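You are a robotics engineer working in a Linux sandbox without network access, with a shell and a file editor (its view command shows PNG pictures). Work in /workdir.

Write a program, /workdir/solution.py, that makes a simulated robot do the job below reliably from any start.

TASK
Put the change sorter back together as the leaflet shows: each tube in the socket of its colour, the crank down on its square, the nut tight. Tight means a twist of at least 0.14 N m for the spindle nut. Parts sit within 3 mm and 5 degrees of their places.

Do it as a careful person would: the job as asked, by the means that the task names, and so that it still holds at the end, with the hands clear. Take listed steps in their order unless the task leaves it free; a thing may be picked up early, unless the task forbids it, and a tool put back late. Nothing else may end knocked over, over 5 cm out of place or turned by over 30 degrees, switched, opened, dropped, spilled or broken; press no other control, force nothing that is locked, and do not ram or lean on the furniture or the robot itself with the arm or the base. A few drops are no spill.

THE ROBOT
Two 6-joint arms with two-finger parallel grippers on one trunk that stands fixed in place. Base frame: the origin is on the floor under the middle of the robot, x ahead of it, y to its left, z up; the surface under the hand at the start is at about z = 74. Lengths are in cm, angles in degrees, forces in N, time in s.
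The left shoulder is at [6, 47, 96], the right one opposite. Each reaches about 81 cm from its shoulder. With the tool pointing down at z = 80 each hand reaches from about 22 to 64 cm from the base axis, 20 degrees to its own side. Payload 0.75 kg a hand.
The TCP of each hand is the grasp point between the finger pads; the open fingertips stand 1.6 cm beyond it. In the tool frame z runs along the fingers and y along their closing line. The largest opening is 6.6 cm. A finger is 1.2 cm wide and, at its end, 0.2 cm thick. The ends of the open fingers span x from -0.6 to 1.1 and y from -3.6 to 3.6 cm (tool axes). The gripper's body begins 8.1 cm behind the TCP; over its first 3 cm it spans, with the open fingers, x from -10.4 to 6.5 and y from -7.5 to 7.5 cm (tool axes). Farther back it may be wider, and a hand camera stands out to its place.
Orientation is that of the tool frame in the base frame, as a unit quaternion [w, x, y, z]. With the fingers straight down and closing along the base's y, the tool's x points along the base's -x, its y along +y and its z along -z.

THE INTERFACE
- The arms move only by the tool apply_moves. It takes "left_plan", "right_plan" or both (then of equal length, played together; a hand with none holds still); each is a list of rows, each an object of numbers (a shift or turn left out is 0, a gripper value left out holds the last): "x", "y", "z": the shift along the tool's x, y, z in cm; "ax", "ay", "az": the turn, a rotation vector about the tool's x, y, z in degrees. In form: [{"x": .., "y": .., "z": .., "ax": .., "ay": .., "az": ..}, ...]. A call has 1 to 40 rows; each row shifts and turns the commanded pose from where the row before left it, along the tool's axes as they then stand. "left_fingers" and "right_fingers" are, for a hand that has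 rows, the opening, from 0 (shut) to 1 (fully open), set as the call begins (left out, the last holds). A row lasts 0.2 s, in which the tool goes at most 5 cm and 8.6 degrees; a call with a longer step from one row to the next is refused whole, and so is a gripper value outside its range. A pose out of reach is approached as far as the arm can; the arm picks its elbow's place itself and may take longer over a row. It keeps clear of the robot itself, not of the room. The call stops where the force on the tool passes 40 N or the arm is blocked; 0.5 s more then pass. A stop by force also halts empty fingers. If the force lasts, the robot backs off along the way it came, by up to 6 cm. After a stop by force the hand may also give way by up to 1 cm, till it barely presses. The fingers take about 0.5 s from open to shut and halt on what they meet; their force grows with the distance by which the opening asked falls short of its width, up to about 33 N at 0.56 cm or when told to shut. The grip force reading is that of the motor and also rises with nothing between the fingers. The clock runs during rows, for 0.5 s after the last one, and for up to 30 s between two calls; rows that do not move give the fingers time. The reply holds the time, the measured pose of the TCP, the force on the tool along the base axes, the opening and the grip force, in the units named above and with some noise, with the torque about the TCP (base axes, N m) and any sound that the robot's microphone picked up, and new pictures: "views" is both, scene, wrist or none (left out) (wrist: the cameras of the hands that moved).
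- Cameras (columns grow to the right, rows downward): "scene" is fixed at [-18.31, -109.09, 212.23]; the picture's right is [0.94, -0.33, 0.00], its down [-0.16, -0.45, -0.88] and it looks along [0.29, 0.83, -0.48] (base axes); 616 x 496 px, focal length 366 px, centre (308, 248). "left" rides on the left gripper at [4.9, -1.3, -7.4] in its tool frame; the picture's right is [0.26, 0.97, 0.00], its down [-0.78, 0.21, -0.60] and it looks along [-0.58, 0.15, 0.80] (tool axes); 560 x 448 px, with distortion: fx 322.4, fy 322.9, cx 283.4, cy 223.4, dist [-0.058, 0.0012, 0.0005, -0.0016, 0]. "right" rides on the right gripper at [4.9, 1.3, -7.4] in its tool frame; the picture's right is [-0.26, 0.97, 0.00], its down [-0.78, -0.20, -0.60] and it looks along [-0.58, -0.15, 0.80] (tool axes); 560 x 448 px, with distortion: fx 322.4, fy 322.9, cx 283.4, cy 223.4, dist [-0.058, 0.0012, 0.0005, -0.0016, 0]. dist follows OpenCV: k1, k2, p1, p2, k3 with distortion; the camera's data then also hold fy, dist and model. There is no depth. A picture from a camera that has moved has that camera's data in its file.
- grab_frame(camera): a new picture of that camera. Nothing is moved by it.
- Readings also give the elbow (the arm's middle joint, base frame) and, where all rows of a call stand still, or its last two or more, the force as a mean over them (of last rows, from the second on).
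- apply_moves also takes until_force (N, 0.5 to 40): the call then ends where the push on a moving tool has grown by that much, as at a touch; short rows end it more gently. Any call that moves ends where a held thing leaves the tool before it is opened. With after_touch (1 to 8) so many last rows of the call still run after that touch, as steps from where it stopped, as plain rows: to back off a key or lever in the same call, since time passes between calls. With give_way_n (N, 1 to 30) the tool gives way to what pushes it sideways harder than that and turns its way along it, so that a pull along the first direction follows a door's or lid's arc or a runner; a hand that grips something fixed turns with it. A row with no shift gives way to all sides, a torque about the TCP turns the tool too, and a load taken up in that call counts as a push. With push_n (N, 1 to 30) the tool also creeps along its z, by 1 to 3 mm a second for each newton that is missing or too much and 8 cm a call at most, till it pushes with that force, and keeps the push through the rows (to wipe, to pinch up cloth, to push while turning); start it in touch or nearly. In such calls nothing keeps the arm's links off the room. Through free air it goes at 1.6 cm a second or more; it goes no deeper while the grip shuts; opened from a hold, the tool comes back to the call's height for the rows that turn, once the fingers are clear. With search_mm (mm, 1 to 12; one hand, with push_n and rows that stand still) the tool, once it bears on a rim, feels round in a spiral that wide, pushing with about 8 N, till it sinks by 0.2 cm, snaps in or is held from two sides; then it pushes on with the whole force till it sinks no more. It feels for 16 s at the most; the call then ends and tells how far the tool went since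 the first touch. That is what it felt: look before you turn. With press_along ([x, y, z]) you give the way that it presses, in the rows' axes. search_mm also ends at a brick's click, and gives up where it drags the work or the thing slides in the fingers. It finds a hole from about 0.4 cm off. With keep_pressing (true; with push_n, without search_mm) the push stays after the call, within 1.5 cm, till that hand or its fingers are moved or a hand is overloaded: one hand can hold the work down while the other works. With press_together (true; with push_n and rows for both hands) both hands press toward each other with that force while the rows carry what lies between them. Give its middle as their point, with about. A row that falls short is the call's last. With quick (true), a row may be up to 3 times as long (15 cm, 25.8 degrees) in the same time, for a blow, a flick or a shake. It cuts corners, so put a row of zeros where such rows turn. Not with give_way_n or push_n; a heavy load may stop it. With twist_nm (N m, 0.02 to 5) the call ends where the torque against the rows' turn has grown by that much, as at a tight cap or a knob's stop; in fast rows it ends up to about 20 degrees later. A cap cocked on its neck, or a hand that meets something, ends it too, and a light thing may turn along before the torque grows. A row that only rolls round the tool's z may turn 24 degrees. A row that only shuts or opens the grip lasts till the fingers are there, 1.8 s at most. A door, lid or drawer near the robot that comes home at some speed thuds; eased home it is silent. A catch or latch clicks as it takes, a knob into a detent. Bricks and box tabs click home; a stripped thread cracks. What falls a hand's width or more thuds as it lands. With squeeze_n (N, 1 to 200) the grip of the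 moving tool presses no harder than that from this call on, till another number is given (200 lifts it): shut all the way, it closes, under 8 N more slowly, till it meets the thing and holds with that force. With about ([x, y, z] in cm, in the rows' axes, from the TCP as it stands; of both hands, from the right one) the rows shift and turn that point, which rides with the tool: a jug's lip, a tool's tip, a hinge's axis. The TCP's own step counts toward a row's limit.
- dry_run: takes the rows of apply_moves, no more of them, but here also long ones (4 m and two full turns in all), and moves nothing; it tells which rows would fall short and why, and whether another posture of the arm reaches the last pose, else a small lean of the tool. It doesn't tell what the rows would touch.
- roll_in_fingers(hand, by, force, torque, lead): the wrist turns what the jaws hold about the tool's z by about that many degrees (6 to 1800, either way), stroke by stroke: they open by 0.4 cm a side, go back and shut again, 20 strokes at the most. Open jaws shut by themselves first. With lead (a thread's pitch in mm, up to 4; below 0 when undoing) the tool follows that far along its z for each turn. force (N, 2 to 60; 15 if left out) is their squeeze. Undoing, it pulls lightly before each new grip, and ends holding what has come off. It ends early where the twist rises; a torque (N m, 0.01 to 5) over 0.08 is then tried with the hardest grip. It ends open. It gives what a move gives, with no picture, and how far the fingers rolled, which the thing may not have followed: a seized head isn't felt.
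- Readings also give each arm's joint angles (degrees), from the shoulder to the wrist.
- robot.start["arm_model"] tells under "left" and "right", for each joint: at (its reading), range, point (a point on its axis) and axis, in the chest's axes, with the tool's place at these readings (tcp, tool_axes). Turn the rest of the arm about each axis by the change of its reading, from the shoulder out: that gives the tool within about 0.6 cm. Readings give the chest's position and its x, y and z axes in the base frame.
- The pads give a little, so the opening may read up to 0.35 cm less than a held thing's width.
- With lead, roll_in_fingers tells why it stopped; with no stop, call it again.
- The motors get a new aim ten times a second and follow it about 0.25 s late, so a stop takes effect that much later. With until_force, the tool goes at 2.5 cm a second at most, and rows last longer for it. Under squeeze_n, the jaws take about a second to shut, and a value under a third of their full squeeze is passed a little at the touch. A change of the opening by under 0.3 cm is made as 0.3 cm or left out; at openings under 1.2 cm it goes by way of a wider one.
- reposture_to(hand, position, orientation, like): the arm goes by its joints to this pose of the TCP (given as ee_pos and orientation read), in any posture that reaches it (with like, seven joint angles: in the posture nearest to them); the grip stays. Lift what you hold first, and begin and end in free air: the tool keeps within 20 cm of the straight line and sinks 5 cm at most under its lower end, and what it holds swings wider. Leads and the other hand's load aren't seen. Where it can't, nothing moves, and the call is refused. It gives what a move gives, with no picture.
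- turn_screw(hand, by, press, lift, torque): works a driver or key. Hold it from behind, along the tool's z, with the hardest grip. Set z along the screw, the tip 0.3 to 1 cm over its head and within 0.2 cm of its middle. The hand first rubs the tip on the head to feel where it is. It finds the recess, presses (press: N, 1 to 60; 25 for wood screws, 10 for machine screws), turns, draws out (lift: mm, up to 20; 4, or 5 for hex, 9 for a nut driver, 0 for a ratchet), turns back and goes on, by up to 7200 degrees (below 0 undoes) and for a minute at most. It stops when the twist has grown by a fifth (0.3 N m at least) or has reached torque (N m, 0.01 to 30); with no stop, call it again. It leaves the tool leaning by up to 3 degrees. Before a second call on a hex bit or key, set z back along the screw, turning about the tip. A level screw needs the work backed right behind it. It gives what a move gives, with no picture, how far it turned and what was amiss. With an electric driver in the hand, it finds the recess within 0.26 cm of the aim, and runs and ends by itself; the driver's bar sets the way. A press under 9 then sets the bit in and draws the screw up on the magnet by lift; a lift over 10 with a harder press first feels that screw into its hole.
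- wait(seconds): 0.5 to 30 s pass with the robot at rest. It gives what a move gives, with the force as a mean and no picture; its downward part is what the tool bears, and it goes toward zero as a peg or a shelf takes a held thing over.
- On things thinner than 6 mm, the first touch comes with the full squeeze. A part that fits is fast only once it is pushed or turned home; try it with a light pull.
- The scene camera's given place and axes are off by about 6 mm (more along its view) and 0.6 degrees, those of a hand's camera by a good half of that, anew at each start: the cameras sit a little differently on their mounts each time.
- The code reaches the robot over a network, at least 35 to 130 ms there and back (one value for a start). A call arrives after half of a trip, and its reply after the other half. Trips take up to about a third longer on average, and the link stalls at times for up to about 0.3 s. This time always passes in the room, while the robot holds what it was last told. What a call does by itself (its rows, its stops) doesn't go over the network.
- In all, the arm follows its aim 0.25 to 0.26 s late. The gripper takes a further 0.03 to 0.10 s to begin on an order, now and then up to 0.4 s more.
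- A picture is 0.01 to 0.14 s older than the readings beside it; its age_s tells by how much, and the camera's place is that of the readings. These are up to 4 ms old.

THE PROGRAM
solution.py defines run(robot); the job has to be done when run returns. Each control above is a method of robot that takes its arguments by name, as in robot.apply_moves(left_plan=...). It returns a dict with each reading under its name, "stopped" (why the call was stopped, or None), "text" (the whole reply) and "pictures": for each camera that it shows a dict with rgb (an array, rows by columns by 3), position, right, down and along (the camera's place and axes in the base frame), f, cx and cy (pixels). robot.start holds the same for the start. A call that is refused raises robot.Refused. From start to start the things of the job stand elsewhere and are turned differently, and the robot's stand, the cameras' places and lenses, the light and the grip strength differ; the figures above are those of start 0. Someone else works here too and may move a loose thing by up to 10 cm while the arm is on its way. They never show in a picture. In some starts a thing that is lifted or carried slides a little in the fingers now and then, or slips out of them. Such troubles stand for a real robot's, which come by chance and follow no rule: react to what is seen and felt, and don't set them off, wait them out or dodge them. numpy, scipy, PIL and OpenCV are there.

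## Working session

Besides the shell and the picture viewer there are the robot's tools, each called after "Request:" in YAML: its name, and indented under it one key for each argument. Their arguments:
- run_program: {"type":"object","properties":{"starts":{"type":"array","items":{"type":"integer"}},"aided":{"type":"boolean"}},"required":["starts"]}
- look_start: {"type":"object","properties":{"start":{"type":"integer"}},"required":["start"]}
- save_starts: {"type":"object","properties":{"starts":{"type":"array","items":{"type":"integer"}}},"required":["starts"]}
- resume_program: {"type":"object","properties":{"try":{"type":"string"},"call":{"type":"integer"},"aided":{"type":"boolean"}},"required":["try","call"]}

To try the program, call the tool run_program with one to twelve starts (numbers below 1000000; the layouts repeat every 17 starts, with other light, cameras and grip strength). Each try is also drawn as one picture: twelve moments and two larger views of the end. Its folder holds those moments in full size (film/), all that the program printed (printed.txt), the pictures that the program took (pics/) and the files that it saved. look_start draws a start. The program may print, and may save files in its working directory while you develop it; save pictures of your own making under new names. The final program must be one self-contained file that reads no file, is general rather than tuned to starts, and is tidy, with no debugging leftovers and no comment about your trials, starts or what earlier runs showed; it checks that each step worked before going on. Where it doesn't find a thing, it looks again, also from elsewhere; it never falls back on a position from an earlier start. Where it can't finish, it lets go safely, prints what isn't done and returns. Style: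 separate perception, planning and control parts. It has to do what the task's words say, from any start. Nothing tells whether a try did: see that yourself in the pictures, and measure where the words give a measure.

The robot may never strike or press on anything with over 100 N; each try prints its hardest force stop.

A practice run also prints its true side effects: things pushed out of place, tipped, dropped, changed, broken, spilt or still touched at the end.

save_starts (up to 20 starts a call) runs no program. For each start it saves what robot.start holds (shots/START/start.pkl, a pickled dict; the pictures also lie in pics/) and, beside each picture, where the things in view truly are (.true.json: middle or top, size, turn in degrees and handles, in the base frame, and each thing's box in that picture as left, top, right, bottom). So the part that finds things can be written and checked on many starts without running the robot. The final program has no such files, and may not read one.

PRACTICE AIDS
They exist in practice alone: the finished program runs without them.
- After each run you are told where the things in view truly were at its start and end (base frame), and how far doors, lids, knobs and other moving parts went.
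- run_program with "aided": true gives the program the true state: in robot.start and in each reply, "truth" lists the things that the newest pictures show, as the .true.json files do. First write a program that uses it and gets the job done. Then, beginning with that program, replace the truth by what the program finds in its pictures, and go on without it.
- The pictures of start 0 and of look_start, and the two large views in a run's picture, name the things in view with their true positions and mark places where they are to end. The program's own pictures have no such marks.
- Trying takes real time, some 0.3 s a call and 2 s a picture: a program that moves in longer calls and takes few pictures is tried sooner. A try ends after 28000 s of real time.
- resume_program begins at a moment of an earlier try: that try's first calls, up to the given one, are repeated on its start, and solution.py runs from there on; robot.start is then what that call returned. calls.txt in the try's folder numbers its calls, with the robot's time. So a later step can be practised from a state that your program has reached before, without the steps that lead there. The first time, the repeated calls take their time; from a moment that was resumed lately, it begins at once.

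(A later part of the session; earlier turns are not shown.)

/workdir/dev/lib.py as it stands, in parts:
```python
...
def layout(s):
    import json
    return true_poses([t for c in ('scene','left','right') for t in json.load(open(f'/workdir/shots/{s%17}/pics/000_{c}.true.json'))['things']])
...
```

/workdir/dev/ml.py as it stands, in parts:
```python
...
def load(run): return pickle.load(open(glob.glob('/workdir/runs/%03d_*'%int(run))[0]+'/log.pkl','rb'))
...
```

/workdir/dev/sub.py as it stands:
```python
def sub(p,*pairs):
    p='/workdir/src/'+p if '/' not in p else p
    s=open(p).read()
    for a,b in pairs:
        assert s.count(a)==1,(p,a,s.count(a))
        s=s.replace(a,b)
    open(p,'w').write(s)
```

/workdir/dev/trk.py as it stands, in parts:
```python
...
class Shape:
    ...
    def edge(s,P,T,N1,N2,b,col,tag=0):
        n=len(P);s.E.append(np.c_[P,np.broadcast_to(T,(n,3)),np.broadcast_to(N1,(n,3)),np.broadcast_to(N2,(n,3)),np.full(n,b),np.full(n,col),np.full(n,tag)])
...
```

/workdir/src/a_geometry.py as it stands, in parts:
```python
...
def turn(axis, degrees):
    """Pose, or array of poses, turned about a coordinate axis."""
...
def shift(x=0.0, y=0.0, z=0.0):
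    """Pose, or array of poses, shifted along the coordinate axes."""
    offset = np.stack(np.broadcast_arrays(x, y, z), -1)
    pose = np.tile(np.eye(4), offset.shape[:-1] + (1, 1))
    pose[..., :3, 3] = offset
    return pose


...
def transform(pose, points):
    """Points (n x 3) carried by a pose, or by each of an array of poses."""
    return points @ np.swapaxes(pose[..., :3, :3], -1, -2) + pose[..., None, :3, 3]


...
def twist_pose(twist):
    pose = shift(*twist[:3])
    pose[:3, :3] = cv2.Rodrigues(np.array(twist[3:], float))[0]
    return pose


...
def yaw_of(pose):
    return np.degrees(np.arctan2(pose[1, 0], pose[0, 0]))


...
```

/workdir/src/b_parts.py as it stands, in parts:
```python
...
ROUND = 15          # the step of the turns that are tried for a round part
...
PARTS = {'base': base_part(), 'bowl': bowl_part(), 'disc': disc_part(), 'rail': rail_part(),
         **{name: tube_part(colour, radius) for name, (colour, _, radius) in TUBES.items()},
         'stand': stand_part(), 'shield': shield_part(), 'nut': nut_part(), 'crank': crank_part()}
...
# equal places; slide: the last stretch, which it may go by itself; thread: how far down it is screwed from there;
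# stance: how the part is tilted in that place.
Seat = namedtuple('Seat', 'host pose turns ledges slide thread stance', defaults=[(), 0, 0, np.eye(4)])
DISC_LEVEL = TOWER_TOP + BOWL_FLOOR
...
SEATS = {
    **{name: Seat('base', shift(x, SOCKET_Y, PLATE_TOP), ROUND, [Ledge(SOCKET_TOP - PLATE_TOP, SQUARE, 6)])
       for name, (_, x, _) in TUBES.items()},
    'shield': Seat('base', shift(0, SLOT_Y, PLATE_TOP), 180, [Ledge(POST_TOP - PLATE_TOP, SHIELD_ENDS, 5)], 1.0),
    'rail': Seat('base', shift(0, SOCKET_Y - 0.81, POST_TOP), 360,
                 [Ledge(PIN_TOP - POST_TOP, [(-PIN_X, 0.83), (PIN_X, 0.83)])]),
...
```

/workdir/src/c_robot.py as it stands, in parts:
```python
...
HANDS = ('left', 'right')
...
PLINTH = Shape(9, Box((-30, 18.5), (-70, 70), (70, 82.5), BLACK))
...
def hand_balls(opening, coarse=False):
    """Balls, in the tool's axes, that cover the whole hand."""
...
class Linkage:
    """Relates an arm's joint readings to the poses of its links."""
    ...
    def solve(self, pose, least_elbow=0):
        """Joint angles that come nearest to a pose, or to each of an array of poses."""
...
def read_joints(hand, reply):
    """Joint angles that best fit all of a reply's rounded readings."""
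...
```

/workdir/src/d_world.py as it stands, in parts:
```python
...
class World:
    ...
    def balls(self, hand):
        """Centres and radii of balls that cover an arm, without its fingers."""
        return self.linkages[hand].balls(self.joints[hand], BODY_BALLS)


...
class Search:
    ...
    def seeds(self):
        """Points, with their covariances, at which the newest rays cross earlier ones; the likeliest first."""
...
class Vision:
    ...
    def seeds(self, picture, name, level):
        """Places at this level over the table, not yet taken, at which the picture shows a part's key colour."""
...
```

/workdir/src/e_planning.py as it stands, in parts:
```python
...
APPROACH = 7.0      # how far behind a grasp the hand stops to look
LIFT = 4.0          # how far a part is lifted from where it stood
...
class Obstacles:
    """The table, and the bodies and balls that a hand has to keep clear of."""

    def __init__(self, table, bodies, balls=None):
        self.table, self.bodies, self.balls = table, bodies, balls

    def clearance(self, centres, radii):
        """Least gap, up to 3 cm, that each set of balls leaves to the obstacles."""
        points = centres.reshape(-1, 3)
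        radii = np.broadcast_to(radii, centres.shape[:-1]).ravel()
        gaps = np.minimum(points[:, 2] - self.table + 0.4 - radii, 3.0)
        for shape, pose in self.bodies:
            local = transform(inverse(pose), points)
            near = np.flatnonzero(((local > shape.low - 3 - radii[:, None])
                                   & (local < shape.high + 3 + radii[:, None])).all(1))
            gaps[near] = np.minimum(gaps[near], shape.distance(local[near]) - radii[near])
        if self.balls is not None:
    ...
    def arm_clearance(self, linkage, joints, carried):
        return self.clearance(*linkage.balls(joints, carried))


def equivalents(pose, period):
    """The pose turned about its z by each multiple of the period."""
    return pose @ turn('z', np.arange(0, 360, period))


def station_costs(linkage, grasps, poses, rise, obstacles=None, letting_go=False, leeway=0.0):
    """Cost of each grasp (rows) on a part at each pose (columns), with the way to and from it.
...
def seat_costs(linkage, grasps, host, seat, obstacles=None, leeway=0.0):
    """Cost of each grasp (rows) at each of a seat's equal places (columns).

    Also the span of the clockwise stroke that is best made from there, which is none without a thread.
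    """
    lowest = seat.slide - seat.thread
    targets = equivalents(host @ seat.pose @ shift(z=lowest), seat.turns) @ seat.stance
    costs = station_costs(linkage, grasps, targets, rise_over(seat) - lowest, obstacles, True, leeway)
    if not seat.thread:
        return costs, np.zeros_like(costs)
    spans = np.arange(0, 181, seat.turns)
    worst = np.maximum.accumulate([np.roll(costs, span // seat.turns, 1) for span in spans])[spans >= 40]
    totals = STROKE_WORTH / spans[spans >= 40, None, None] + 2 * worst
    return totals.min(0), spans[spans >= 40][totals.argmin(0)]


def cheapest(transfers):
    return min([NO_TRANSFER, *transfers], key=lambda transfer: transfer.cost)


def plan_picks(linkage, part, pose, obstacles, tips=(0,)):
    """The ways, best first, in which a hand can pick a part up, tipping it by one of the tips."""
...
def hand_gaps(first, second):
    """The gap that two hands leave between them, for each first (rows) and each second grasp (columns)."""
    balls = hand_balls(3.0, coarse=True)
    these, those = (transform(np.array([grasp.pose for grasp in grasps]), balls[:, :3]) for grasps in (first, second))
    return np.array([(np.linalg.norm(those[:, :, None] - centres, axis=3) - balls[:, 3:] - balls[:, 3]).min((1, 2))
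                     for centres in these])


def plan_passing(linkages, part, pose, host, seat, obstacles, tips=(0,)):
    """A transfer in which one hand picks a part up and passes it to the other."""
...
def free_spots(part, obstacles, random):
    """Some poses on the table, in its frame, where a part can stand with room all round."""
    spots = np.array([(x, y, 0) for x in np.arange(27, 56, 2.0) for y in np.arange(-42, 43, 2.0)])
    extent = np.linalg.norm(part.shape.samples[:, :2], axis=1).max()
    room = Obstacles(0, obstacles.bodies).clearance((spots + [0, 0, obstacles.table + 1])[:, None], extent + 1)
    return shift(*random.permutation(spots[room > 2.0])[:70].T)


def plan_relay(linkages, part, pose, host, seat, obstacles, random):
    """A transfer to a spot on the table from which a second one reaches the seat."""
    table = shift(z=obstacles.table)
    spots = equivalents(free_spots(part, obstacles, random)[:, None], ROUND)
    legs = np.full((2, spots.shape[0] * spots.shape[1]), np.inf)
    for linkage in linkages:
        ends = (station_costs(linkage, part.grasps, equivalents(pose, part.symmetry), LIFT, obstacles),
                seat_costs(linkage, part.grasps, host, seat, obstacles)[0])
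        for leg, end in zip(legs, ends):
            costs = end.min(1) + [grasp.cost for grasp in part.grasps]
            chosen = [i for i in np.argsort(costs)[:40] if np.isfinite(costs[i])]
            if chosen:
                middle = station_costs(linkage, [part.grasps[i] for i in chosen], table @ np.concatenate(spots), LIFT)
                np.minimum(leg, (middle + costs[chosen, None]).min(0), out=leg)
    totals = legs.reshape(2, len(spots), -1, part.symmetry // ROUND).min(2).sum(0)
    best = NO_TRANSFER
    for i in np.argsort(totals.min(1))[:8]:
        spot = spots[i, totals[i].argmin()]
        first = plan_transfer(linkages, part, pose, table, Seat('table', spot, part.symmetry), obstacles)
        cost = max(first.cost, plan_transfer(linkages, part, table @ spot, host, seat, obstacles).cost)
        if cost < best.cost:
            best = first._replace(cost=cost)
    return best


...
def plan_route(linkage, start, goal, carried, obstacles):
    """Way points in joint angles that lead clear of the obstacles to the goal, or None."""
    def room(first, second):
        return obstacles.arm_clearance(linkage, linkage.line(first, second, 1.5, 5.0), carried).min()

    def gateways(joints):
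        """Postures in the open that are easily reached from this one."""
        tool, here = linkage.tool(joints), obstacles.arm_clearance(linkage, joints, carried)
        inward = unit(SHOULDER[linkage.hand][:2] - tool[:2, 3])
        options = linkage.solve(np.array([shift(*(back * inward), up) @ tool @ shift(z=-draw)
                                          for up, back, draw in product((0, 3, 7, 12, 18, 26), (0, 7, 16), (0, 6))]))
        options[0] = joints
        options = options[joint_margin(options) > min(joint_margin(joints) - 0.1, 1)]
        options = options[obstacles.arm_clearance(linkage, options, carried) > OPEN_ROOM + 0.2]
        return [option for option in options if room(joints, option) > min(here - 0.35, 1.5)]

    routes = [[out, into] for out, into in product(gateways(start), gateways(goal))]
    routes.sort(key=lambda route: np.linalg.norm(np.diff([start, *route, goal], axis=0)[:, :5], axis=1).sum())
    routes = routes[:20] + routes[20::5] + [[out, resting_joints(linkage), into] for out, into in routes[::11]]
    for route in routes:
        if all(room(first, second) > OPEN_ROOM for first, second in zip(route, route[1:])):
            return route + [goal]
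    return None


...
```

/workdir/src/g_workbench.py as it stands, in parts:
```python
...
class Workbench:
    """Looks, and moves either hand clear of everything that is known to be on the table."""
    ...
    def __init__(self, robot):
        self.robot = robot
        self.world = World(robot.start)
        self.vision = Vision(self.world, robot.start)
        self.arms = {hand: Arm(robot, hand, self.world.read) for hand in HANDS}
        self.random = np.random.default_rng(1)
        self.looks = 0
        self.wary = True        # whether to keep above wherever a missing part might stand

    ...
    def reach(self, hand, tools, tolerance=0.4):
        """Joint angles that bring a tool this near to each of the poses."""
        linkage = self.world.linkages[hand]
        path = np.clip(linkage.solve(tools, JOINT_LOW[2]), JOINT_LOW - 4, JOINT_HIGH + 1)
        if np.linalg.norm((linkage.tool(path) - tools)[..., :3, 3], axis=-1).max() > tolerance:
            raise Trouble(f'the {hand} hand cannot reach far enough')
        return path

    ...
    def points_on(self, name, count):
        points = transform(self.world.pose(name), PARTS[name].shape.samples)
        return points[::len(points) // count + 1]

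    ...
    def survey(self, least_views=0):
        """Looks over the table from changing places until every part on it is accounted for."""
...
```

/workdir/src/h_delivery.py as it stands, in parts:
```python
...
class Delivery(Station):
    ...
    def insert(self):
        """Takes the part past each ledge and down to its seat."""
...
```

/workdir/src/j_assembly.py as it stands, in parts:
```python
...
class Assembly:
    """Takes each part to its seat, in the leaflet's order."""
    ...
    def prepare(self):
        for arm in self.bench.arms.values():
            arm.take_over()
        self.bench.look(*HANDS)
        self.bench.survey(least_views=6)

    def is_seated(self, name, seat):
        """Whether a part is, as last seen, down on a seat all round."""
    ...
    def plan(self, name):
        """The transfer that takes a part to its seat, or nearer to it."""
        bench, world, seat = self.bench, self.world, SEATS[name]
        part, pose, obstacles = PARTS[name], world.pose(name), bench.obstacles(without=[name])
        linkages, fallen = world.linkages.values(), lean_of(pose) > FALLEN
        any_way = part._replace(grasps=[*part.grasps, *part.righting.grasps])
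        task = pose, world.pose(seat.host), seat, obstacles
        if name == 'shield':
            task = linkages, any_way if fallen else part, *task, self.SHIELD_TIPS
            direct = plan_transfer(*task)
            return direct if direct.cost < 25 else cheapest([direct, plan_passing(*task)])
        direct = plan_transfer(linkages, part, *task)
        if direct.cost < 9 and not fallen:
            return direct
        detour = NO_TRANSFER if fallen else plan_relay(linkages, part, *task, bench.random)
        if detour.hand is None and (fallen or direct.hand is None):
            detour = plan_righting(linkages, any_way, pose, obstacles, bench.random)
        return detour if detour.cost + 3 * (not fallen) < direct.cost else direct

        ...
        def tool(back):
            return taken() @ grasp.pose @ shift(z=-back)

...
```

```bash
cd /workdir/dev; cat > carry.py <<'EOF'
from lib import *
import re
def recs(d):
    with open(d+'/rec.pkl','rb') as f:
        while True:
            try: x=pickle.load(f)
            except Exception: break
            if x[0]!='note': x[2].pop('pictures',None)
            yield x
tot=[]
for d in sorted(glob.glob('/workdir/runs/037_*')):
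    s=int(d.split('start')[1]);L=layout(s)
    front=min(transform(T,PARTS[n].shape.samples)[:,0].min() for n,T in L.items() if n in PARTS)
    held={};prev=None;out=[]
    for x in recs(d):
        if x[0]=='note':
            if x[1]=='look': held={h:n for n,h in x[2]['state']['world']['holders'].items() if h in HANDS and n in PARTS}
            continue
        if x[0]=='apply_moves':
            for h in HANDS:
                rows=x[1].get(h+'_plan')
                if rows and h in held and len(rows)>6 and prev[h+'_gripper_width']<3.3 and x[2][h+'_gripper_force']>10:
                    T=Linkage(h).tool(read_joints(h,prev));P=[]
                    for r in rows:
                        T=T@twist_pose(np.r_[[r.get(k,0) for k in 'xyz'],np.radians([r.get(k,0) for k in ('ax','ay','az')])]);P.append(T[:3,3])
                    P=np.array(P)
                    if np.linalg.norm(P[-1]-P[0])>6 or len(rows)>12:
                        tot+=[(p[0]-front,p[2]-74) for p in P]
                        out.append('%s %d/%.0f/%.0f'%(held[h][:4],len(rows),P[:,0].min()-front,P[:,2].max()-74))
        prev=x[2]
    print(s,'front %.0f'%front,'; '.join(out))
tot=np.array(tot);print(len(tot),[(k,(tot[:,0]<k).mean()) for k in (-2,0,3,6,9)],np.percentile(tot[:,1],[25,50,75,90]))
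EOF
python3 carry.py
```

```text
307 front 27 quar 26/6/30; quar 9/31/18; dime 21/-1/13; dime 30/0/24; dime 9/21/19; nick 17/-1/15; nick 29/-1/31; nick 9/27/19; penn 28/-1/16; penn 22/0/27; penn 9/24/19; shie 40/-6/47; shie 40/-6/27; rail 21/6/7; rail 30/6/30; bowl 30/0/14; bowl 27/2/34; disc 26/24/35; cran 24/6/36; nut 23/15/28
311 front 28 quar 40/10/33; quar 9/14/18; quar 35/-4/36; quar 18/-2/33; quar 33/-4/19; quar 17/-1/22; quar 10/21/20; dime 17/15/24; dime 9/21/18; nick 34/2/22; nick 9/22/20; penn 10/8/23; penn 9/22/20; shie 22/19/25; rail 17/6/17; bowl 19/11/10; bowl 33/14/31; disc 23/26/32; cran 37/4/31; nut 40/15/38
312 front 37 quar 14/6/21; quar 8/14/18; dime 27/7/28; dime 9/14/18; nick 34/9/30; nick 9/14/20; penn 20/12/27; penn 9/14/21; shie 22/11/26; rail 25/6/22; rail 28/-13/35; rail 27/-11/36; bowl 22/15/30; disc 26/12/35; cran 19/8/28; nut 33/1/30
313 front 28 
314 front 31 quar 20/16/31; quar 9/17/19; dime 35/11/25; nick 25/2/22; nick 9/19/18; penn 23/17/27; penn 9/20/21; shie 22/14/33; rail 17/4/17; bowl 25/23/35; disc 30/7/34; cran 36/3/38; nut 40/8/38
315 front 27 quar 24/1/30; quar 9/22/18; dime 23/13/26; dime 9/14/18; nick 27/1/30; nick 9/19/19; penn 16/3/23; penn 9/16/20; shie 30/10/34; rail 40/13/31; bowl 25/23/30; disc 30/17/32; cran 40/13/42; cran 11/21/35; nut 40/19/38
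316 front 32 quar 38/3/39; quar 9/13/19; dime 14/4/22; dime 9/13/20; nick 18/0/23; nick 9/12/19; penn 20/6/24; penn 9/13/20; shie 21/10/26; rail 38/6/30; bowl 20/14/30; disc 25/17/32; cran 29/8/31; nut 40/1/43
317 front 31 quar 40/12/28; quar 9/16/19; dime 40/7/27; dime 9/19/21; nick 40/6/21; nick 9/17/19; penn 13/6/22; penn 9/18/19; shie 26/16/36; rail 26/14/25; bowl 35/18/38; disc 26/21/34; cran 20/6/27; nut 24/4/14; nut 21/6/29
318 front 32 quar 19/6/21; quar 9/15/21; dime 16/3/21; dime 9/19/19; nick 20/4/22; nick 9/16/19; penn 22/4/22; penn 9/18/19; shie 40/15/26; rail 22/12/22; bowl 21/-7/11; bowl 25/-3/34; disc 18/-4/14
319 front 29 quar 34/-3/37; quar 17/-0/22; quar 9/12/21; dime 19/10/21; dime 9/10/19; nick 40/5/25; nick 9/10/19; penn 32/6/23; penn 9/11/19; shie 27/4/29; rail 23/4/25; bowl 12/19/7; bowl 28/18/31; disc 25/10/31; cran 19/2/24; nut 18/-1/8; nut 17/1/24
320 front 31 quar 18/-0/22; quar 9/18/20; dime 22/18/22; dime 9/18/20; nick 26/8/32; nick 9/17/20; penn 23/7/28; penn 9/18/19; shie 22/15/30; rail 23/11/25; bowl 25/12/35; bowl 18/19/32; disc 21/22/32; cran 22/14/31; nut 34/7/28
321 front 28 quar 26/16/31; quar 9/17/19; dime 34/1/22; dime 9/17/19; nick 28/7/27; nick 9/17/19; penn 27/3/25; penn 9/17/19; shie 27/10/34; rail 22/10/20; bowl 22/17/13; bowl 31/16/35; disc 23/8/29; cran 23/3/25; nut 17/-1/6; nut 35/0/30
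3758 [(-2, np.float64(0.021820117083555083)), (0, np.float64(0.03725385843533795)), (3, np.float64(0.08142629058009579)), (6, np.float64(0.13571048430015967)), (9, np.float64(0.22565194252261842))] [13.52 18.99 24.42 29.3 ]
```

```bash
cd /workdir/dev; cat t_plan.py; cat t_fall.py | head -70; grep -n "Obstacles(" ../src/*.py
```

```text
from lib import *
LK=[Linkage(h) for h in HANDS];rng=np.random.default_rng(0)
for s in (map(int,sys.argv[1:]) if sys.argv[1:] else range(17)):
    W=layout(s);W.pop('leaflet',None);line='%2d '%s;t0=time.time()
    for n,seat in SEATS.items():
        ob=Obstacles(74,[(PARTS[k].shape,T) for k,T in W.items() if k!=n]+[(Workbench.LEAFLET,shift(z=74)),(PLINTH,np.eye(4))])
        p=plan_transfer(LK,PARTS[n],W[n],W[seat.host],seat,ob,np.arange(-42,43,6) if n=='shield' else (0,));tag=''
        if p.cost>8 and n!='shield':
            r=plan_relay(LK,PARTS[n],W[n],W[seat.host],seat,ob,rng)
            if r.cost+2<p.cost: tag='R%s(%.0f,%.0f)%.1f '%(r.hand[0],*r.seat.pose[:2,3],r.cost);p=plan_transfer(LK,PARTS[n],shift(z=74)@r.seat.pose,W[seat.host],seat,ob)
        tg=equivalents(W[seat.host]@seat.pose,seat.turns)
        if p.hand is None: line+='| %-13s'%(n[:3]+' NONE');W[n]=tg[0];continue
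        tl=180-lean_of(p.grasp.pose);tl*=-np.sign(p.grasp.pose[2,0]) if tl>1 else 1
        if lean_of(p.offset)>1: tag='T%.0f '%lean_of(p.offset)
        line+='| %-13s'%('%s %s%s%3.0f %.1f'%(n[:3],tag,p.hand[0],tl,p.cost));W[n]=tg[seat_costs(Linkage(p.hand),[p.grasp],W[seat.host],seat,ob)[0].argmin()]
    print(line,'%.0fs'%(time.time()-t0),flush=True)
from lib import *
LK=[Linkage(h) for h in HANDS];rng=np.random.default_rng(0)
def scene(s,name):
    W=layout(s);W.pop('leaflet',None);home=W[name]
    for n in SEATS:
        if n==name: break
        W[n]=W[SEATS[n].host]@SEATS[n].pose
    return W,home,Obstacles(74,[(PARTS[k].shape,T) for k,T in W.items() if k!=name]+[(Workbench.LEAFLET,shift(z=74)),(PLINTH,np.eye(4))])
def fallen(s,name,roll):
    W,home,ob=scene(s,name);sh=PARTS[name].shape
    while True:
        xy=home[:2,3]+rng.uniform(0,1)*(W['base'][:2,3]-home[:2,3])+rng.normal(0,5,2)
        T=shift(*xy,74)@turn('z',rng.uniform(0,360))@sh.resting([roll])[0]
        P=transform(T,sh.samples)
        if Obstacles(0,ob.bodies).clearance(P,0)>0 and P[:,0].min()>20: return W,T,ob
if __name__=='__main__':
  for name,roll in eval(sys.argv[1]):
    o=[];t=time.time()
    for s in list(range(17))*int(sys.argv[2]):
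        W,T,ob=fallen(s,name,roll);seat=SEATS[name];task=(LK,PARTS[name],T,W[seat.host],seat,ob)
        d=plan_transfer(*task);r=plan_righting(LK,PARTS[name]._replace(grasps=[*PARTS[name].grasps,*PARTS[name].righting.grasps]),T,ob,rng)
        o.append((d.cost,r.cost*(-1 if r.hand and lean_of(r.seat.stance)>60 else 1)))
    o=np.array(o);print(name,roll,'direct %.2f right %.2f any %.2f'%(*np.isfinite(o).mean(0),np.isfinite(o).any(1).mean()),np.round(o.T,0),'%.1fs'%((time.time()-t)/len(o)),flush=True)
../src/e_planning.py:160:            beside = Obstacles(obstacles.table, obstacles.bodies, giver.balls(held, hand_balls(0, coarse=True)))
../src/e_planning.py:174:    room = Obstacles(0, obstacles.bodies).clearance((spots + [0, 0, obstacles.table + 1])[:, None], extent + 1)
../src/g_workbench.py:45:        return Obstacles(table[2, 3], bodies, balls)
../src/g_workbench.py:75:        other_arm = Obstacles(0, [], self.obstacles(hand).balls)
```

```bash
cd /workdir/dev; python3 - <<'EOF'
from sub import sub
sub('/workdir/src/e_planning.py',
('''    """The table, and the bodies and balls that a hand has to keep clear of."""

    def __init__(self, table, bodies, balls=None):
        self.table, self.bodies, self.balls = table, bodies, balls
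''','''    """The table, and the bodies and balls that a hand has to keep clear of.

    table is the level of its top, and front the least x to which it is known to reach.
    """

    def __init__(self, table, bodies, balls=None, front=-np.inf):
        self.table, self.bodies, self.balls, self.front = table, bodies, balls, front
'''),
('''    spots = np.array([(x, y, 0) for x in np.arange(27, 56, 2.0) for y in np.arange(-42, 43, 2.0)])
''','''    nearest = max(obstacles.front + max(0.6 * part.shape.radius, 2.5), 27)
    spots = np.array([(x, y, 0) for x in np.arange(nearest, 58, 2.0) for y in np.arange(-42, 43, 2.0)])
'''),
('''    routes = [[out, into] for out, into in product(gateways(start), gateways(goal))]
    routes.sort(key=lambda route: np.linalg.norm(np.diff([start, *route, goal], axis=0)[:, :5], axis=1).sum())
    routes = routes[:20]''','''    def effort(route):
        """How far the joints go, and how far the tool gets above the table and towards its edge."""
        stops = np.array([start, *route, goal])
        x, _, z = linkage.tool(np.linspace(stops[:-1], stops[1:], 4))[..., :3, 3].T
        return (np.linalg.norm(np.diff(stops, axis=0)[:, :5], axis=1).sum()
                + 2 * z.mean() + 15 * np.maximum(obstacles.front + 7 - x, 0).mean())

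    routes = sorted(map(list, product(gateways(start), gateways(goal))), key=effort)
    routes = routes[:20]'''))
sub('/workdir/src/g_workbench.py',
("""        self.wary = True ""","""        self.front = -np.inf    # the least x to which the table is known to reach
        self.wary = True """),
("return Obstacles(table[2, 3], bodies, balls)","return Obstacles(table[2, 3], bodies, balls, self.front)"))
sub('/workdir/src/j_assembly.py',
("""        self.bench.survey(least_views=6)
""","""        self.bench.survey(least_views=6)
        self.bench.front = min(self.bench.points_on(name, 200)[:, 0].min() for name in PARTS)
"""))
EOF
cat > t_plan.py <<'EOF'
from lib import *
# usage: t_plan.py shift seeds... : the planner on the layouts, the base moved by up to shift
LK=[Linkage(h) for h in HANDS]
class Wd:
    linkages=dict(zip(HANDS,LK))
    def pose(s,n): return s.W[n]
class B:
    random=np.random.default_rng(0);world=Wd()
    def obstacles(s,without): return Obstacles(74,[(PARTS[k].shape,T) for k,T in s.world.W.items() if k not in without]+[(Workbench.LEAFLET,shift(z=74)),(PLINTH,np.eye(4))],None,s.front)
def setup(s,mv):
    W=layout(s);W.pop('leaflet',None);rng=np.random.default_rng(s);b=B();b.world.W=W
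    b.front=min(transform(T,PARTS[n].shape.samples)[:,0].min() for n,T in W.items())
    for _ in range(200 if mv else 0):
        a=rng.uniform(0,7);r=rng.uniform(.6,1)*mv;T=shift(r*np.cos(a),r*np.sin(a))@W['base']@turn('z',rng.uniform(-10,10));P=transform(T,PARTS['base'].shape.samples)
        if Obstacles(0,b.obstacles(['base']).bodies).clearance(P,0)>1 and P[:,0].min()>b.front-2: W['base']=T;break
    return b,W,Assembly(b)
if __name__=='__main__':
  mv=float(sys.argv[1])
  for s in map(int,sys.argv[2:]):
    b,W,job=setup(s,mv);line='%2d (%.0f %.0f) f%.0f '%(s,*W['base'][:2,3],b.front);t0=time.time()
    for n,seat in SEATS.items():
        tag=''
        for k in range(4):
            p=job.plan(n)
            if p.hand is None or p.seat.host!='table': break
            tag+='R%s(%.0f,%.0f) '%(p.hand[0],*p.seat.pose[:2,3]);W[n]=shift(z=74)@p.seat.pose
        tg=equivalents(W[seat.host]@seat.pose,seat.turns);W[n]=tg[0]
        if p.hand is None or p.seat.host=='table': line+='| %s %sNONE!!! '%(n[:3],tag);continue
        line+='| %s %s%s%s %.0f '%(n[:3],tag,p.hand[0],'P' if p.passing else '',p.cost)
    print(line,'%.0fs'%(time.time()-t0),flush=True)
EOF
(python3 t_plan.py 0 0 1 2 3 4 5 6 7 8 > /tmp/b0.txt 2>&1 & python3 t_plan.py 0 9 10 11 12 13 14 15 16 > /tmp/b1.txt 2>&1; wait); cat /tmp/b0.txt /tmp/b1.txt
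(python3 t_plan.py 10 $(seq 0 16) > /tmp/b0.txt 2>&1 & python3 t_plan.py 10 $(seq 17 33) > /tmp/b1.txt 2>&1; wait); cat /tmp/b0.txt /tmp/b1.txt
```

```text
 0 (37 13) f27 | qua l 2 | dim l 1 | nic l 4 | pen l 4 | shi l 2 | rai l 1 | bow l 5 | dis r 4 | cra r 6 | nut l 8  17s
 1 (54 -0) f27 | qua r 6 | dim Rl(32,-6) r 2 | nic Rl(30,-2) r 3 | pen Rl(30,4) r 5 | shi lP 10 | rai Rl(33,14) r 3 | bow Rr(32,0) l 3 | dis r 4 | cra r 7 | nut l 19  120s
 2 (40 -5) f20 | qua l 1 | dim l 3 | nic l 3 | pen l 4 | shi l 2 | rai l 1 | bow r 1 | dis r 1 | cra r 3 | nut r 9  47s
 3 (52 6) f28 | qua r 3 | dim l 1 | nic l 3 | pen l 4 | shi l 2 | rai l 1 | bow r 5 | dis r 6 | cra l 5 | nut Rr(37,2) l 15  61s
 4 (46 1) f29 | qua l 1 | dim l 3 | nic l 4 | pen l 4 | shi l 2 | rai l 1 | bow r 3 | dis r 2 | cra r 5 | nut r 14  38s
 5 (47 -5) f28 | qua l 6 | dim l 2 | nic l 3 | pen r 4 | shi l 3 | rai l 2 | bow r 7 | dis r 2 | cra Rr(45,-42) r 4 | nut r 13  43s
 6 (57 0) f37 | qua r 4 | dim r 5 | nic l 10 | pen l 5 | shi l 6 | rai l 4 | bow r 5 | dis r 5 | cra Rr(47,-20) Rr(47,-34) Rr(51,-36) Rr(43,-26) NONE!!! | nut l 22  45s
 7 (46 2) f28 | qua l 5 | dim l 1 | nic l 3 | pen l 4 | shi l 2 | rai l 1 | bow r 3 | dis r 3 | cra r 6 | nut l 14  40s
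 8 (57 -4) f31 | qua l 7 | dim l 8 | nic l 4 | pen l 5 | shi l 21 | rai r 2 | bow r 3 | dis r 4 | cra r 6 | nut r 20  22s
 9 (49 2) f27 | qua r 6 | dim l 2 | nic r 4 | pen r 5 | shi l 3 | rai l 3 | bow r 3 | dis r 4 | cra r 5 | nut Rr(29,12) l 15  67s
10 (50 -0) f32 | qua l 6 | dim l 2 | nic l 3 | pen r 5 | shi l 3 | rai l 2 | bow r 3 | dis r 3 | cra r 6 | nut r 18  39s
11 (54 3) f31 | qua l 5 | dim l 2 | nic l 3 | pen l 4 | shi l 14 | rai l 2 | bow r 5 | dis r 5 | cra Rr(37,-14) l 6 | nut Rr(34,6) l 18  55s
12 (55 12) f32 | qua l 3 | dim l 1 | nic l 3 | pen l 4 | shi l 5 | rai l 1 | bow NONE!!! | dis Rr(37,12) l 2 | cra l 5 | nut l 15  65s
13 (45 5) f29 | qua Rl(31,-4) r 2 | dim l 1 | nic l 3 | pen l 4 | shi l 2 | rai l 1 | bow Rr(52,-42) r 3 | dis r 3 | cra l 4 | nut Rr(31,0) l 12  111s
14 (55 -3) f31 | qua r 3 | dim l 4 | nic l 3 | pen l 6 | shi l 9 | rai l 4 | bow r 3 | dis r 4 | cra r 7 | nut r 19  30s
15 (51 4) f28 | qua l 5 | dim l 1 | nic l 3 | pen l 4 | shi l 2 | rai l 2 | bow Rr(51,-42) r 4 | dis l 4 | cra l 6 | nut Rr(36,4) l 15  71s
16 (52 4) f30 | qua l 1 | dim l 4 | nic l 5 | pen l 6 | shi l 3 | rai l 2 | bow r 5 | dis r 4 | cra r 7 | nut Rr(34,6) l 16  60s
Still running in the background as job /tmp/bash_jobs.1000/b9a604311784 (pid 11856).
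```

```bash
cat /tmp/b0.txt /tmp/b1.txt
```

```text
 0 (35 6) f27 | qua l 2 | dim l 2 | nic l 5 | pen l 5 | shi l 2 | rai l 1 | bow r 6 | dis r 2 | cra r 4 | nut l 11  48s
 1 (47 -1) f27 | qua r 5 | dim l 5 | nic Rl(30,-6) r 3 | pen Rl(30,-6) r 4 | shi l 10 | rai l 9 | bow r 6 | dis r 3 | cra r 5 | nut r 16  85s
 2 (32 -4) f20 | qua l 1 | dim l 2 | nic l 3 | pen l 4 | shi l 2 | rai l 1 | bow r 1 | dis r 1 | cra r 2 | nut r 7  20s
 3 (58 10) f28 | qua l 5 | dim l 2 | nic l 3 | pen l 4 | shi l 3 | rai l 2 | bow Rr(36,-2) l 3 | dis Rr(32,-2) l 3 | cra l 6 | nut Rr(31,4) l 17  82s
 4 (54 3) f29 | qua l 2 | dim l 4 | nic l 4 | pen l 5 | shi l 3 | rai l 2 | bow r 6 | dis r 4 | cra r 7 | nut Rr(32,-8) l 19  53s
 5 (54 -11) f28 | qua Rl(40,-6) r 1 | dim r 4 | nic r 4 | pen r 4 | shi l 7 | rai r 3 | bow Rr(35,-42) r 2 | dis r 2 | cra r 5 | nut r 14  68s
 6 (57 0) f37 | qua r 4 | dim r 5 | nic l 10 | pen l 5 | shi l 6 | rai l 4 | bow r 5 | dis r 5 | cra Rr(43,-32) Rr(43,-26) Rr(45,-42) Rr(41,-20) NONE!!! | nut l 22  50s
 7 (55 3) f28 | qua l 6 | dim l 2 | nic l 3 | pen l 5 | shi l 3 | rai l 2 | bow Rr(33,8) l 3 | dis r 5 | cra Rr(35,10) l 7 | nut l 19  42s
 8 (53 -12) f31 | qua Rl(44,6) r 3 | dim Rl(44,4) r 4 | nic l 5 | pen l 9 | shi l 17 | rai r 1 | bow r 2 | dis r 2 | cra r 4 | nut r 13  74s
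 9 (42 -5) f27 | qua r 1 | dim l 2 | nic r 4 | pen r 5 | shi l 3 | rai l 3 | bow r 1 | dis r 2 | cra r 3 | nut r 11  42s
10 (57 2) f32 | qua l 6 | dim l 2 | nic l 3 | pen r 7 | shi l 3 | rai l 3 | bow r 6 | dis r 6 | cra Rr(36,16) l 8 | nut l 20  32s
11 (53 -4) f31 | qua l 6 | dim l 6 | nic l 3 | pen l 5 | shi l 21 | rai l 4 | bow r 3 | dis r 3 | cra r 5 | nut r 17  28s
12 (53 22) f32 | qua l 1 | dim l 1 | nic l 3 | pen l 3 | shi l 4 | rai l 1 | bow Rr(38,6) l 1 | dis Rr(39,4) l 1 | cra l 5 | nut l 11  79s
13 (43 -1) f29 | qua l 6 | dim l 1 | nic l 3 | pen l 4 | shi l 2 | rai l 1 | bow r 6 | dis r 2 | cra l 4 | nut r 13  42s
14 (58 -9) f31 | qua r 3 | dim Rl(33,-2) r 4 | nic r 6 | pen Rl(39,2) r 5 | shi NONE!!! | rai l 9 | bow r 3 | dis r 3 | cra r 6 | nut r 17  75s
15 (59 7) f28 | qua l 6 | dim l 3 | nic l 3 | pen l 4 | shi l 3 | rai l 2 | bow Rr(51,-34) Rr(47,-28) Rr(51,-38) Rr(33,20) NONE!!! | dis l 4 | cra l 7 | nut Rr(32,2) l 19  89s
16 (46 10) f30 | qua l 1 | dim l 2 | nic l 4 | pen l 4 | shi l 1 | rai l 1 | bow r 7 | dis r 4 | cra r 6 | nut Rr(34,-2) l 10  77s
17 (43 11) f27 | qua l 2 | dim l 2 | nic l 7 | pen l 7 | shi l 3 | rai l 2 | bow Rr(42,-42) r 3 | dis r 4 | cra r 7 | nut l 9  54s
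18 (56 7) f27 | qua r 8 | dim l 4 | nic Rl(30,-4) r 4 | pen Rl(30,2) r 7 | shi l 9 | rai Rl(33,-2) r 5 | bow Rr(34,12) l 2 | dis Rr(37,8) l 3 | cra Rr(31,8) l 5 | nut l 16  104s
19 (31 -3) f20 | qua l 1 | dim l 2 | nic l 3 | pen l 4 | shi l 2 | rai l 1 | bow r 1 | dis r 1 | cra r 2 | nut r 7  21s
20 (46 2) f28 | qua r 2 | dim l 1 | nic l 3 | pen l 4 | shi l 2 | rai l 1 | bow r 3 | dis r 3 | cra l 5 | nut r 16  37s
21 (52 -5) f29 | qua l 4 | dim l 5 | nic l 6 | pen l 6 | shi l 6 | rai l 4 | bow r 3 | dis r 2 | cra r 4 | nut r 14  33s
22 (46 -13) f28 | qua l 9 | dim r 4 | nic r 3 | pen r 3 | shi l 5 | rai r 3 | bow r 2 | dis r 1 | cra r 3 | nut r 10  47s
23 (57 0) f37 | qua r 4 | dim r 5 | nic l 10 | pen l 5 | shi l 6 | rai l 4 | bow r 5 | dis r 5 | cra Rr(43,-30) Rr(41,-28) Rr(41,-36) Rr(45,-32) NONE!!! | nut l 22  49s
24 (52 1) f28 | qua l 6 | dim l 2 | nic l 3 | pen l 5 | shi l 3 | rai l 2 | bow r 6 | dis r 4 | cra r 7 | nut l 17  30s
25 (54 3) f31 | qua l 6 | dim l 3 | nic l 3 | pen l 4 | shi l 11 | rai l 2 | bow r 4 | dis r 5 | cra r 7 | nut Rr(34,10) l 18  46s
26 (42 -0) f27 | qua r 2 | dim l 2 | nic l 3 | pen r 5 | shi l 2 | rai l 2 | bow r 2 | dis r 2 | cra r 4 | nut r 14  41s
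27 (57 0) f32 | qua l 6 | dim l 3 | nic l 3 | pen l 7 | shi l 4 | rai l 4 | bow r 5 | dis r 5 | cra Rr(42,-32) Rr(40,-24) Rr(48,-26) Rr(44,-36) NONE!!! | nut l 23  47s
28 (59 -1) f31 | qua l 7 | dim l 6 | nic l 4 | pen l 6 | shi l 20 | rai l 4 | bow r 6 | dis r 6 | cra Rr(37,-20) Rr(39,-20) Rr(39,-30) Rr(41,-22) NONE!!! | nut Rr(34,12) l 27  51s
29 (53 18) f32 | qua l 1 | dim l 1 | nic l 3 | pen l 3 | shi l 4 | rai l 1 | bow Rr(38,-40) Rr(40,-42) Rr(56,-14) Rr(38,-42) NONE!!! | dis Rr(39,4) l 2 | cra l 5 | nut l 11  109s
30 (40 -3) f29 | qua l 6 | dim l 1 | nic l 3 | pen l 4 | shi l 2 | rai l 1 | bow r 3 | dis r 2 | cra l 4 | nut r 12  46s
31 (50 -8) f31 | qua r 3 | dim l 3 | nic r 4 | pen l 6 | shi l 8 | rai l 3 | bow r 2 | dis r 2 | cra r 4 | nut r 13  40s
32 (44 4) f28 | qua l 3 | dim l 1 | nic l 3 | pen l 4 | shi l 2 | rai l 1 | bow Rr(47,-28) r 3 | dis r 3 | cra Rr(45,-26) r 8 | nut r 16  45s
33 (44 5) f30 | qua l 1 | dim l 3 | nic l 3 | pen l 4 | shi l 1 | rai l 1 | bow r 3 | dis r 3 | cra r 5 | nut Rr(36,-10) l 12  75s
```

```bash
cd /workdir/dev; cat > /tmp/p.py <<'EOF'
import sys;sys.path.insert(0,'/workdir/dev')
from t_plan import *
for s,mv,n in ((12,0,'bowl'),(15,10,'bowl'),(29,10,'bowl'),(1,0,'bowl'),(1,0,'rail'),(12,0,'disc'),(14,10,'shield')):
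    b,W,job=setup(s,mv)
    for k in SEATS:
        if k==n: break
        W[k]=W[SEATS[k].host]@SEATS[k].pose
    ob=b.obstacles([n]);t=time.time();seat=SEATS[n];tips=job.SHIELD_TIPS if n=='shield' else (0,)
    p=plan_passing(LK,PARTS[n],W[n],W['base'],seat,ob,tips)
    print(s,n,p.cost,p.hand,p.passing and p.passing[0][:3,3],time.time()-t,'picks',[min([q.cost for q in plan_picks(l,PARTS[n],W[n],ob,tips)],default=99) for l in LK],'seat',[seat_costs(l,PARTS[n].grasps,W['base'],seat,ob)[0].min() for l in LK],W[n][:2,3],yaw_of(W[n]),W['base'][:2,3],yaw_of(W['base']))
EOF
python3 /tmp/p.py
```

```text
12 bowl inf None None 1.6676559448242188 picks [99, np.float64(0.32251311402997895)] seat [np.float64(0.6945955187476432), np.float64(inf)] [ 51.44 -14.73] -81.0 [54.9 11.9] -112.0
15 bowl inf None None 1.136418342590332 picks [99, np.float64(0.9724971852481662)] seat [np.float64(1.0026286867275818), np.float64(inf)] [ 60.37 -14.68] 75.0 [58.68  6.76] -93.07509146552806
29 bowl inf None None 1.520777940750122 picks [99, np.float64(0.32251311402997895)] seat [np.float64(0.5498363064115107), np.float64(inf)] [ 51.44 -14.73] -81.0 [53.06 18.15] -121.58537934846268
1 bowl inf None None 1.4307787418365479 picks [99, np.float64(0.24764367685457392)] seat [np.float64(0.8798812037469766), np.float64(0.9866721718835669)] [ 53.03 -22.83] -163.0 [54.  -0.4] -6.000000000000001
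1 rail 6.485973024875581 left [30.  8. 91.] 0.4204750061035156 picks [np.float64(0.16580933759237843), 99] seat [np.float64(7.256953900548032), np.float64(0.8868474072014286)] [36.2 16.2] -180.0 [54.  -0.4] -6.000000000000001
12 disc inf None None 3.339024543762207 picks [99, np.float64(0.24164662643351054)] seat [np.float64(0.6819146882896521), np.float64(inf)] [ 50.3 -30. ] -46.0 [54.9 11.9] -112.0
14 shield inf None None 3.206676483154297 picks [np.float64(5.2567067225921935), 99] seat [np.float64(inf), np.float64(1.4968483495313372)] [63.4 17.5] -97.0 [57.62 -9.19] -101.32065589631445
```

```bash
cd /workdir/dev; python3 - <<'EOF'
from sub import sub
sub('/workdir/src/e_planning.py',
('''    """Some poses on the table, in its frame, where a part can stand with room all round."""
    nearest = max(obstacles.front + max(0.6 * part.shape.radius, 2.5), 27)
    spots = np.array([(x, y, 0) for x in np.arange(nearest, 58, 2.0) for y in np.arange(-42, 43, 2.0)])
    extent = np.linalg.norm(part.shape.samples[:, :2], axis=1).max()
    room = Obstacles(0, obstacles.bodies).clearance((spots + [0, 0, obstacles.table + 1])[:, None], extent + 1)
    return shift(*random.permutation(spots[room > 2.0])[:70].T)
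''','''    """Poses on the table, in its frame and in no order, where a part can stand with room all round."""
    spots = np.array([(x, y, 0) for x in np.arange(max(obstacles.front + 3, 27), 58, 2) for y in range(-42, 43, 2)])
    extent = np.linalg.norm(part.shape.samples[:, :2], axis=1).max()
    room = Obstacles(0, obstacles.bodies).clearance((spots + [0, 0, obstacles.table + 1])[:, None], extent)
    return shift(*random.permutation(spots[room > np.interp(extent, [3, 7], [3, 1.2])]).T)
'''),
('''    table = shift(z=obstacles.table)
    spots = equivalents(free_spots(part, obstacles, random)[:, None], ROUND)
''','''    table, spots = shift(z=obstacles.table), free_spots(part, obstacles, random)
    between_arms = sorted(spots[35:], key=lambda spot: spot[0, 3] + 1.2 * abs(spot[1, 3]))[:70:2]
    spots = equivalents(np.reshape([*spots[:35], *between_arms], (-1, 1, 4, 4)), ROUND)
'''),
("for i in np.argsort(totals.min(1))[:8]:","for i in np.argsort(totals.min(1))[:12]:"),
("""        return costs, np.zeros_like(costs)""","""        return costs + seat.awkwardness, np.zeros_like(costs)"""),
('''def cheapest(transfers):''','''def looking_ahead(linkages, host, seat, next_part, next_seat):
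    """The seat, with the cost of each of its equal places for the part that goes onto this one."""
    costs = np.array([min(seat_costs(linkage, next_part.grasps, place, next_seat)[0].min() for linkage in linkages)
                      for place in equivalents(host @ seat.pose, seat.turns)]).clip(0, 20)
    return seat._replace(awkwardness=costs - costs.min())


def cheapest(transfers):'''))
sub('/workdir/src/b_parts.py',
("""# stance: how the part is tilted in that place.
Seat = namedtuple('Seat', 'host pose turns ledges slide thread stance', defaults=[(), 0, 0, np.eye(4)])""",
"""# stance: how the part is tilted in that place; awkwardness: what each of the equal places costs later on.
Seat = namedtuple('Seat', 'host pose turns ledges slide thread stance awkwardness', defaults=[(), 0, 0, np.eye(4), 0])"""))
sub('/workdir/src/j_assembly.py',
("""        task = pose, world.pose(seat.host), seat, obstacles
""","""        if name == 'disc':
            seat = looking_ahead(linkages, world.pose(seat.host), seat, PARTS['crank'], SEATS['crank'])
        task = pose, world.pose(seat.host), seat, obstacles
"""))
sub('t_plan.py',("W[n]=tg[0]\n","W[n]=tg[0 if p.hand is None or p.passing or p.seat.host=='table' else seat_costs(Linkage(p.hand),[p.grasp],W[seat.host],p.seat,b.obstacles([n]))[0].argmin()]\n"))
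EOF
(timeout 570 python3 t_plan.py 0 6 12 15 13 1 > /tmp/b0.txt 2>&1 & timeout 570 python3 t_plan.py 10 15 29 27 28 14 > /tmp/b1.txt 2>&1; wait); cat /tmp/b0.txt /tmp/b1.txt
```

```text
Traceback (most recent call last):
  File "/workdir/dev/t_plan.py", line 24, in <module>
    p=job.plan(n)
  File "/workdir/src/j_assembly.py", line 51, in plan
    detour = NO_TRANSFER if fallen else plan_relay(linkages, part, *task, bench.random)
                                        ~~~~~~~~~~^^^^^^^^^^^^^^^^^^^^^^^^^^^^^^^^^^^^^
  File "/workdir/src/e_planning.py", line 201, in plan_relay
    middle = station_costs(linkage, [part.grasps[i] for i in chosen], table @ np.concatenate(spots), LIFT)
                                                                              ~~~~~~~~~~~~~~^^^^^^^
ValueError: need at least one array to concatenate
Traceback (most recent call last):
  File "/workdir/dev/t_plan.py", line 24, in <module>
    p=job.plan(n)
  File "/workdir/src/j_assembly.py", line 51, in plan
    detour = NO_TRANSFER if fallen else plan_relay(linkages, part, *task, bench.random)
                                        ~~~~~~~~~~^^^^^^^^^^^^^^^^^^^^^^^^^^^^^^^^^^^^^
  File "/workdir/src/e_planning.py", line 201, in plan_relay
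    middle = station_costs(linkage, [part.grasps[i] for i in chosen], table @ np.concatenate(spots), LIFT)
                                                                              ~~~~~~~~~~~~~~^^^^^^^
ValueError: need at least one array to concatenateTraceback (most recent call last):
  File "<stdin>", line 42, in <module>
  File "/workdir/dev/sub.py", line 3, in sub
    s=open(p).read()
      ~~~~^^^
FileNotFoundError: [Errno 2] No such file or directory: '/workdir/src/t_plan.py'
```

```bash
cd /workdir/dev; python3 - <<'EOF'
from sub import sub
sub('/workdir/src/e_planning.py',("np.interp(extent, [3, 7], [3, 1.2])","np.interp(extent, [3, 7], [2.9, 1.2])"))
sub('/workdir/dev/t_plan.py',("W[n]=tg[0]\n","W[n]=tg[0 if p.hand is None or p.passing or p.seat.host=='table' else seat_costs(Linkage(p.hand),[p.grasp],W[seat.host],p.seat,b.obstacles([n]))[0].argmin()]\n"))
EOF
(timeout 570 python3 t_plan.py 0 6 12 15 13 1 > /tmp/b0.txt 2>&1 & timeout 570 python3 t_plan.py 10 15 29 27 28 14 > /tmp/b1.txt 2>&1; wait); cat /tmp/b0.txt /tmp/b1.txt
```

```text
 6 (57 0) f37 | qua r 4 | dim r 5 | nic l 10 | pen l 5 | shi l 6 | rai l 4 | bow r 5 | dis r 5 | cra r 7 | nut r 28  45s
12 (55 12) f32 | qua l 3 | dim l 1 | nic l 3 | pen l 4 | shi l 5 | rai l 1 | bow Rr(35,2) l 2 | dis Rr(35,2) l 2 | cra l 5 | nut l 15  84s
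15 (51 4) f28 | qua l 5 | dim l 1 | nic l 3 | pen l 4 | shi l 2 | rai l 2 | bow Rr(51,-42) r 4 | dis l 4 | cra l 5 | nut Rr(37,-8) l 15  92s
13 (45 5) f29 | qua Rl(32,-4) r 2 | dim l 1 | nic l 3 | pen l 4 | shi l 2 | rai l 1 | bow Rr(32,-24) r 3 | dis r 3 | cra l 4 | nut Rr(32,2) l 12  133s
 1 (54 -0) f27 | qua r 6 | dim Rl(30,-2) r 2 | nic Rl(30,0) r 3 | pen Rl(34,2) r 5 | shi lP 10 | rai Rl(30,4) r 2 | bow Rr(30,6) l 3 | dis r 4 | cra r 5 | nut l 19  149s
15 (59 7) f28 | qua l 6 | dim l 3 | nic l 3 | pen l 4 | shi l 3 | rai l 2 | bow Rr(39,14) l 4 | dis l 5 | cra l 6 | nut Rr(31,4) l 19  70s
29 (53 18) f32 | qua l 1 | dim l 1 | nic l 3 | pen l 3 | shi l 4 | rai l 1 | bow Rr(35,4) l 1 | dis Rr(39,4) l 2 | cra l 5 | nut l 11  103s
27 (57 0) f32 | qua l 6 | dim l 3 | nic l 3 | pen l 7 | shi l 4 | rai l 4 | bow r 5 | dis r 5 | cra r 6 | nut l 24  37s
28 (59 -1) f31 | qua l 7 | dim l 6 | nic l 4 | pen l 6 | shi l 20 | rai l 4 | bow r 6 | dis r 6 | cra r 9 | nut r 25  27s
14 (58 -9) f31 | qua r 3 | dim Rl(34,-2) r 4 | nic r 6 | pen Rl(34,6) r 5 | shi NONE!!! | rai l 9 | bow r 3 | dis r 3 | cra r 5 | nut r 18  96s
```

```bash
cd /workdir/dev; cat > /tmp/p.py <<'EOF'
import sys;sys.path.insert(0,'/workdir/dev')
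from t_plan import *
s,mv,n=14,10,'shield'
b,W,job=setup(s,mv)
for k in SEATS:
    if k==n: break
    W[k]=W[SEATS[k].host]@SEATS[k].pose
ob=b.obstacles([n]);seat=SEATS[n];part=PARTS[n];giver,taker=LK
def desc(g): return 'x%.1f lean%.0f flip%d'%(g.pose[0,3],np.degrees(np.arctan2(-g.pose[0,2],-g.pose[2,2])),g.pose[1,1]>0)
picks=plan_picks(giver,part,W[n],ob,job.SHIELD_TIPS);print(len(picks),[(desc(p.grasp),round(p.cost)) for p in picks[:12]])
ends=seat_costs(taker,part.grasps,W['base'],seat,ob)[0].min(1)+[g.cost for g in part.grasps];print(np.isfinite(ends).sum(),[(desc(part.grasps[i]),round(ends[i])) for i in np.argsort(ends)[:12]])
gives,takes=[p.grasp for p in picks[:60]],[part.grasps[i] for i in np.argsort(ends)[:60]]
G=hand_gaps(gives,takes);print(G.max(),(G>3).sum())
meetings=np.concatenate([equivalents(shift(x,y,74+17),ROUND) for x,y in product((24,30),(-8,0,8))])
A,Bc=station_costs(giver,gives,meetings,0),station_costs(taker,takes,meetings,LIFT)
T=A[:,None]+Bc+np.sort(ends)[:60,None]+np.where(G>3,0,np.inf)[...,None];print(np.isfinite(T).sum())
for i,j,k in list(zip(*np.unravel_index(np.argsort(T,None)[:300],T.shape)))[::30]:
    held=giver.solve(meetings[k]@gives[i].pose);beside=Obstacles(74,ob.bodies,giver.balls(held,hand_balls(0,coarse=True)));coming=taker.solve(meetings[k]@takes[j].pose@shift(z=-APPROACH))
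    print(desc(gives[i]),'|',desc(takes[j]),T[i,j,k],G[i,j],beside.arm_clearance(taker,coming,hand_balls(3.2)),ob.clearance(transform(meetings[k],part.shape.samples),0))
EOF
python3 /tmp/p.py
```

```text
350 [('x-2.1 lean-20 flip1', 5), ('x2.1 lean20 flip0', 5), ('x-2.1 lean-25 flip1', 5), ('x2.1 lean25 flip0', 5), ('x-0.1 lean-25 flip1', 5), ('x0.1 lean25 flip0', 5), ('x-0.2 lean-30 flip1', 5), ('x0.2 lean30 flip0', 5), ('x-2.2 lean-30 flip1', 6), ('x2.2 lean30 flip0', 6), ('x-2.3 lean-20 flip0', 6), ('x2.3 lean20 flip1', 6)]
210 [('x0.1 lean20 flip0', 3), ('x-0.1 lean-20 flip1', 3), ('x0.3 lean20 flip1', 3), ('x-0.3 lean-20 flip0', 3), ('x0.3 lean25 flip1', 3), ('x-0.3 lean-25 flip0', 3), ('x-0.1 lean-25 flip1', 3), ('x0.1 lean25 flip0', 3), ('x-0.2 lean-10 flip0', 3), ('x0.2 lean10 flip1', 3), ('x-0.0 lean10 flip0', 3), ('x0.0 lean-10 flip1', 3)]
2.2922923556676276 0
0
x-2.1 lean-20 flip1 | x0.1 lean20 flip0 inf -4.075757662398403 -5.676324630621311 3.0
x-2.1 lean-20 flip1 | x0.1 lean20 flip0 inf -4.075757662398403 -9.007522428855191 3.0
x-2.1 lean-20 flip1 | x0.1 lean20 flip0 inf -4.075757662398403 -5.885572717751607 3.0
x-2.1 lean-20 flip1 | x0.1 lean20 flip0 inf -4.075757662398403 -5.676324630621292 3.0
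x-2.1 lean-20 flip1 | x0.1 lean20 flip0 inf -4.075757662398403 -5.465607533438136 3.0
x-2.1 lean-20 flip1 | x-0.1 lean-20 flip1 inf -6.400000000000001 -6.13124561197664 3.0
x-2.1 lean-20 flip1 | x-0.1 lean-20 flip1 inf -6.400000000000001 -8.318574505207454 3.0
x-2.1 lean-20 flip1 | x-0.1 lean-20 flip1 inf -6.400000000000001 -6.744435800847896 3.0
x-2.1 lean-20 flip1 | x-0.1 lean-20 flip1 inf -6.400000000000001 -8.217424220561684 3.0
x-2.1 lean-20 flip1 | x-0.1 lean-20 flip1 inf -6.400000000000001 -8.217424220561698 3.0
```

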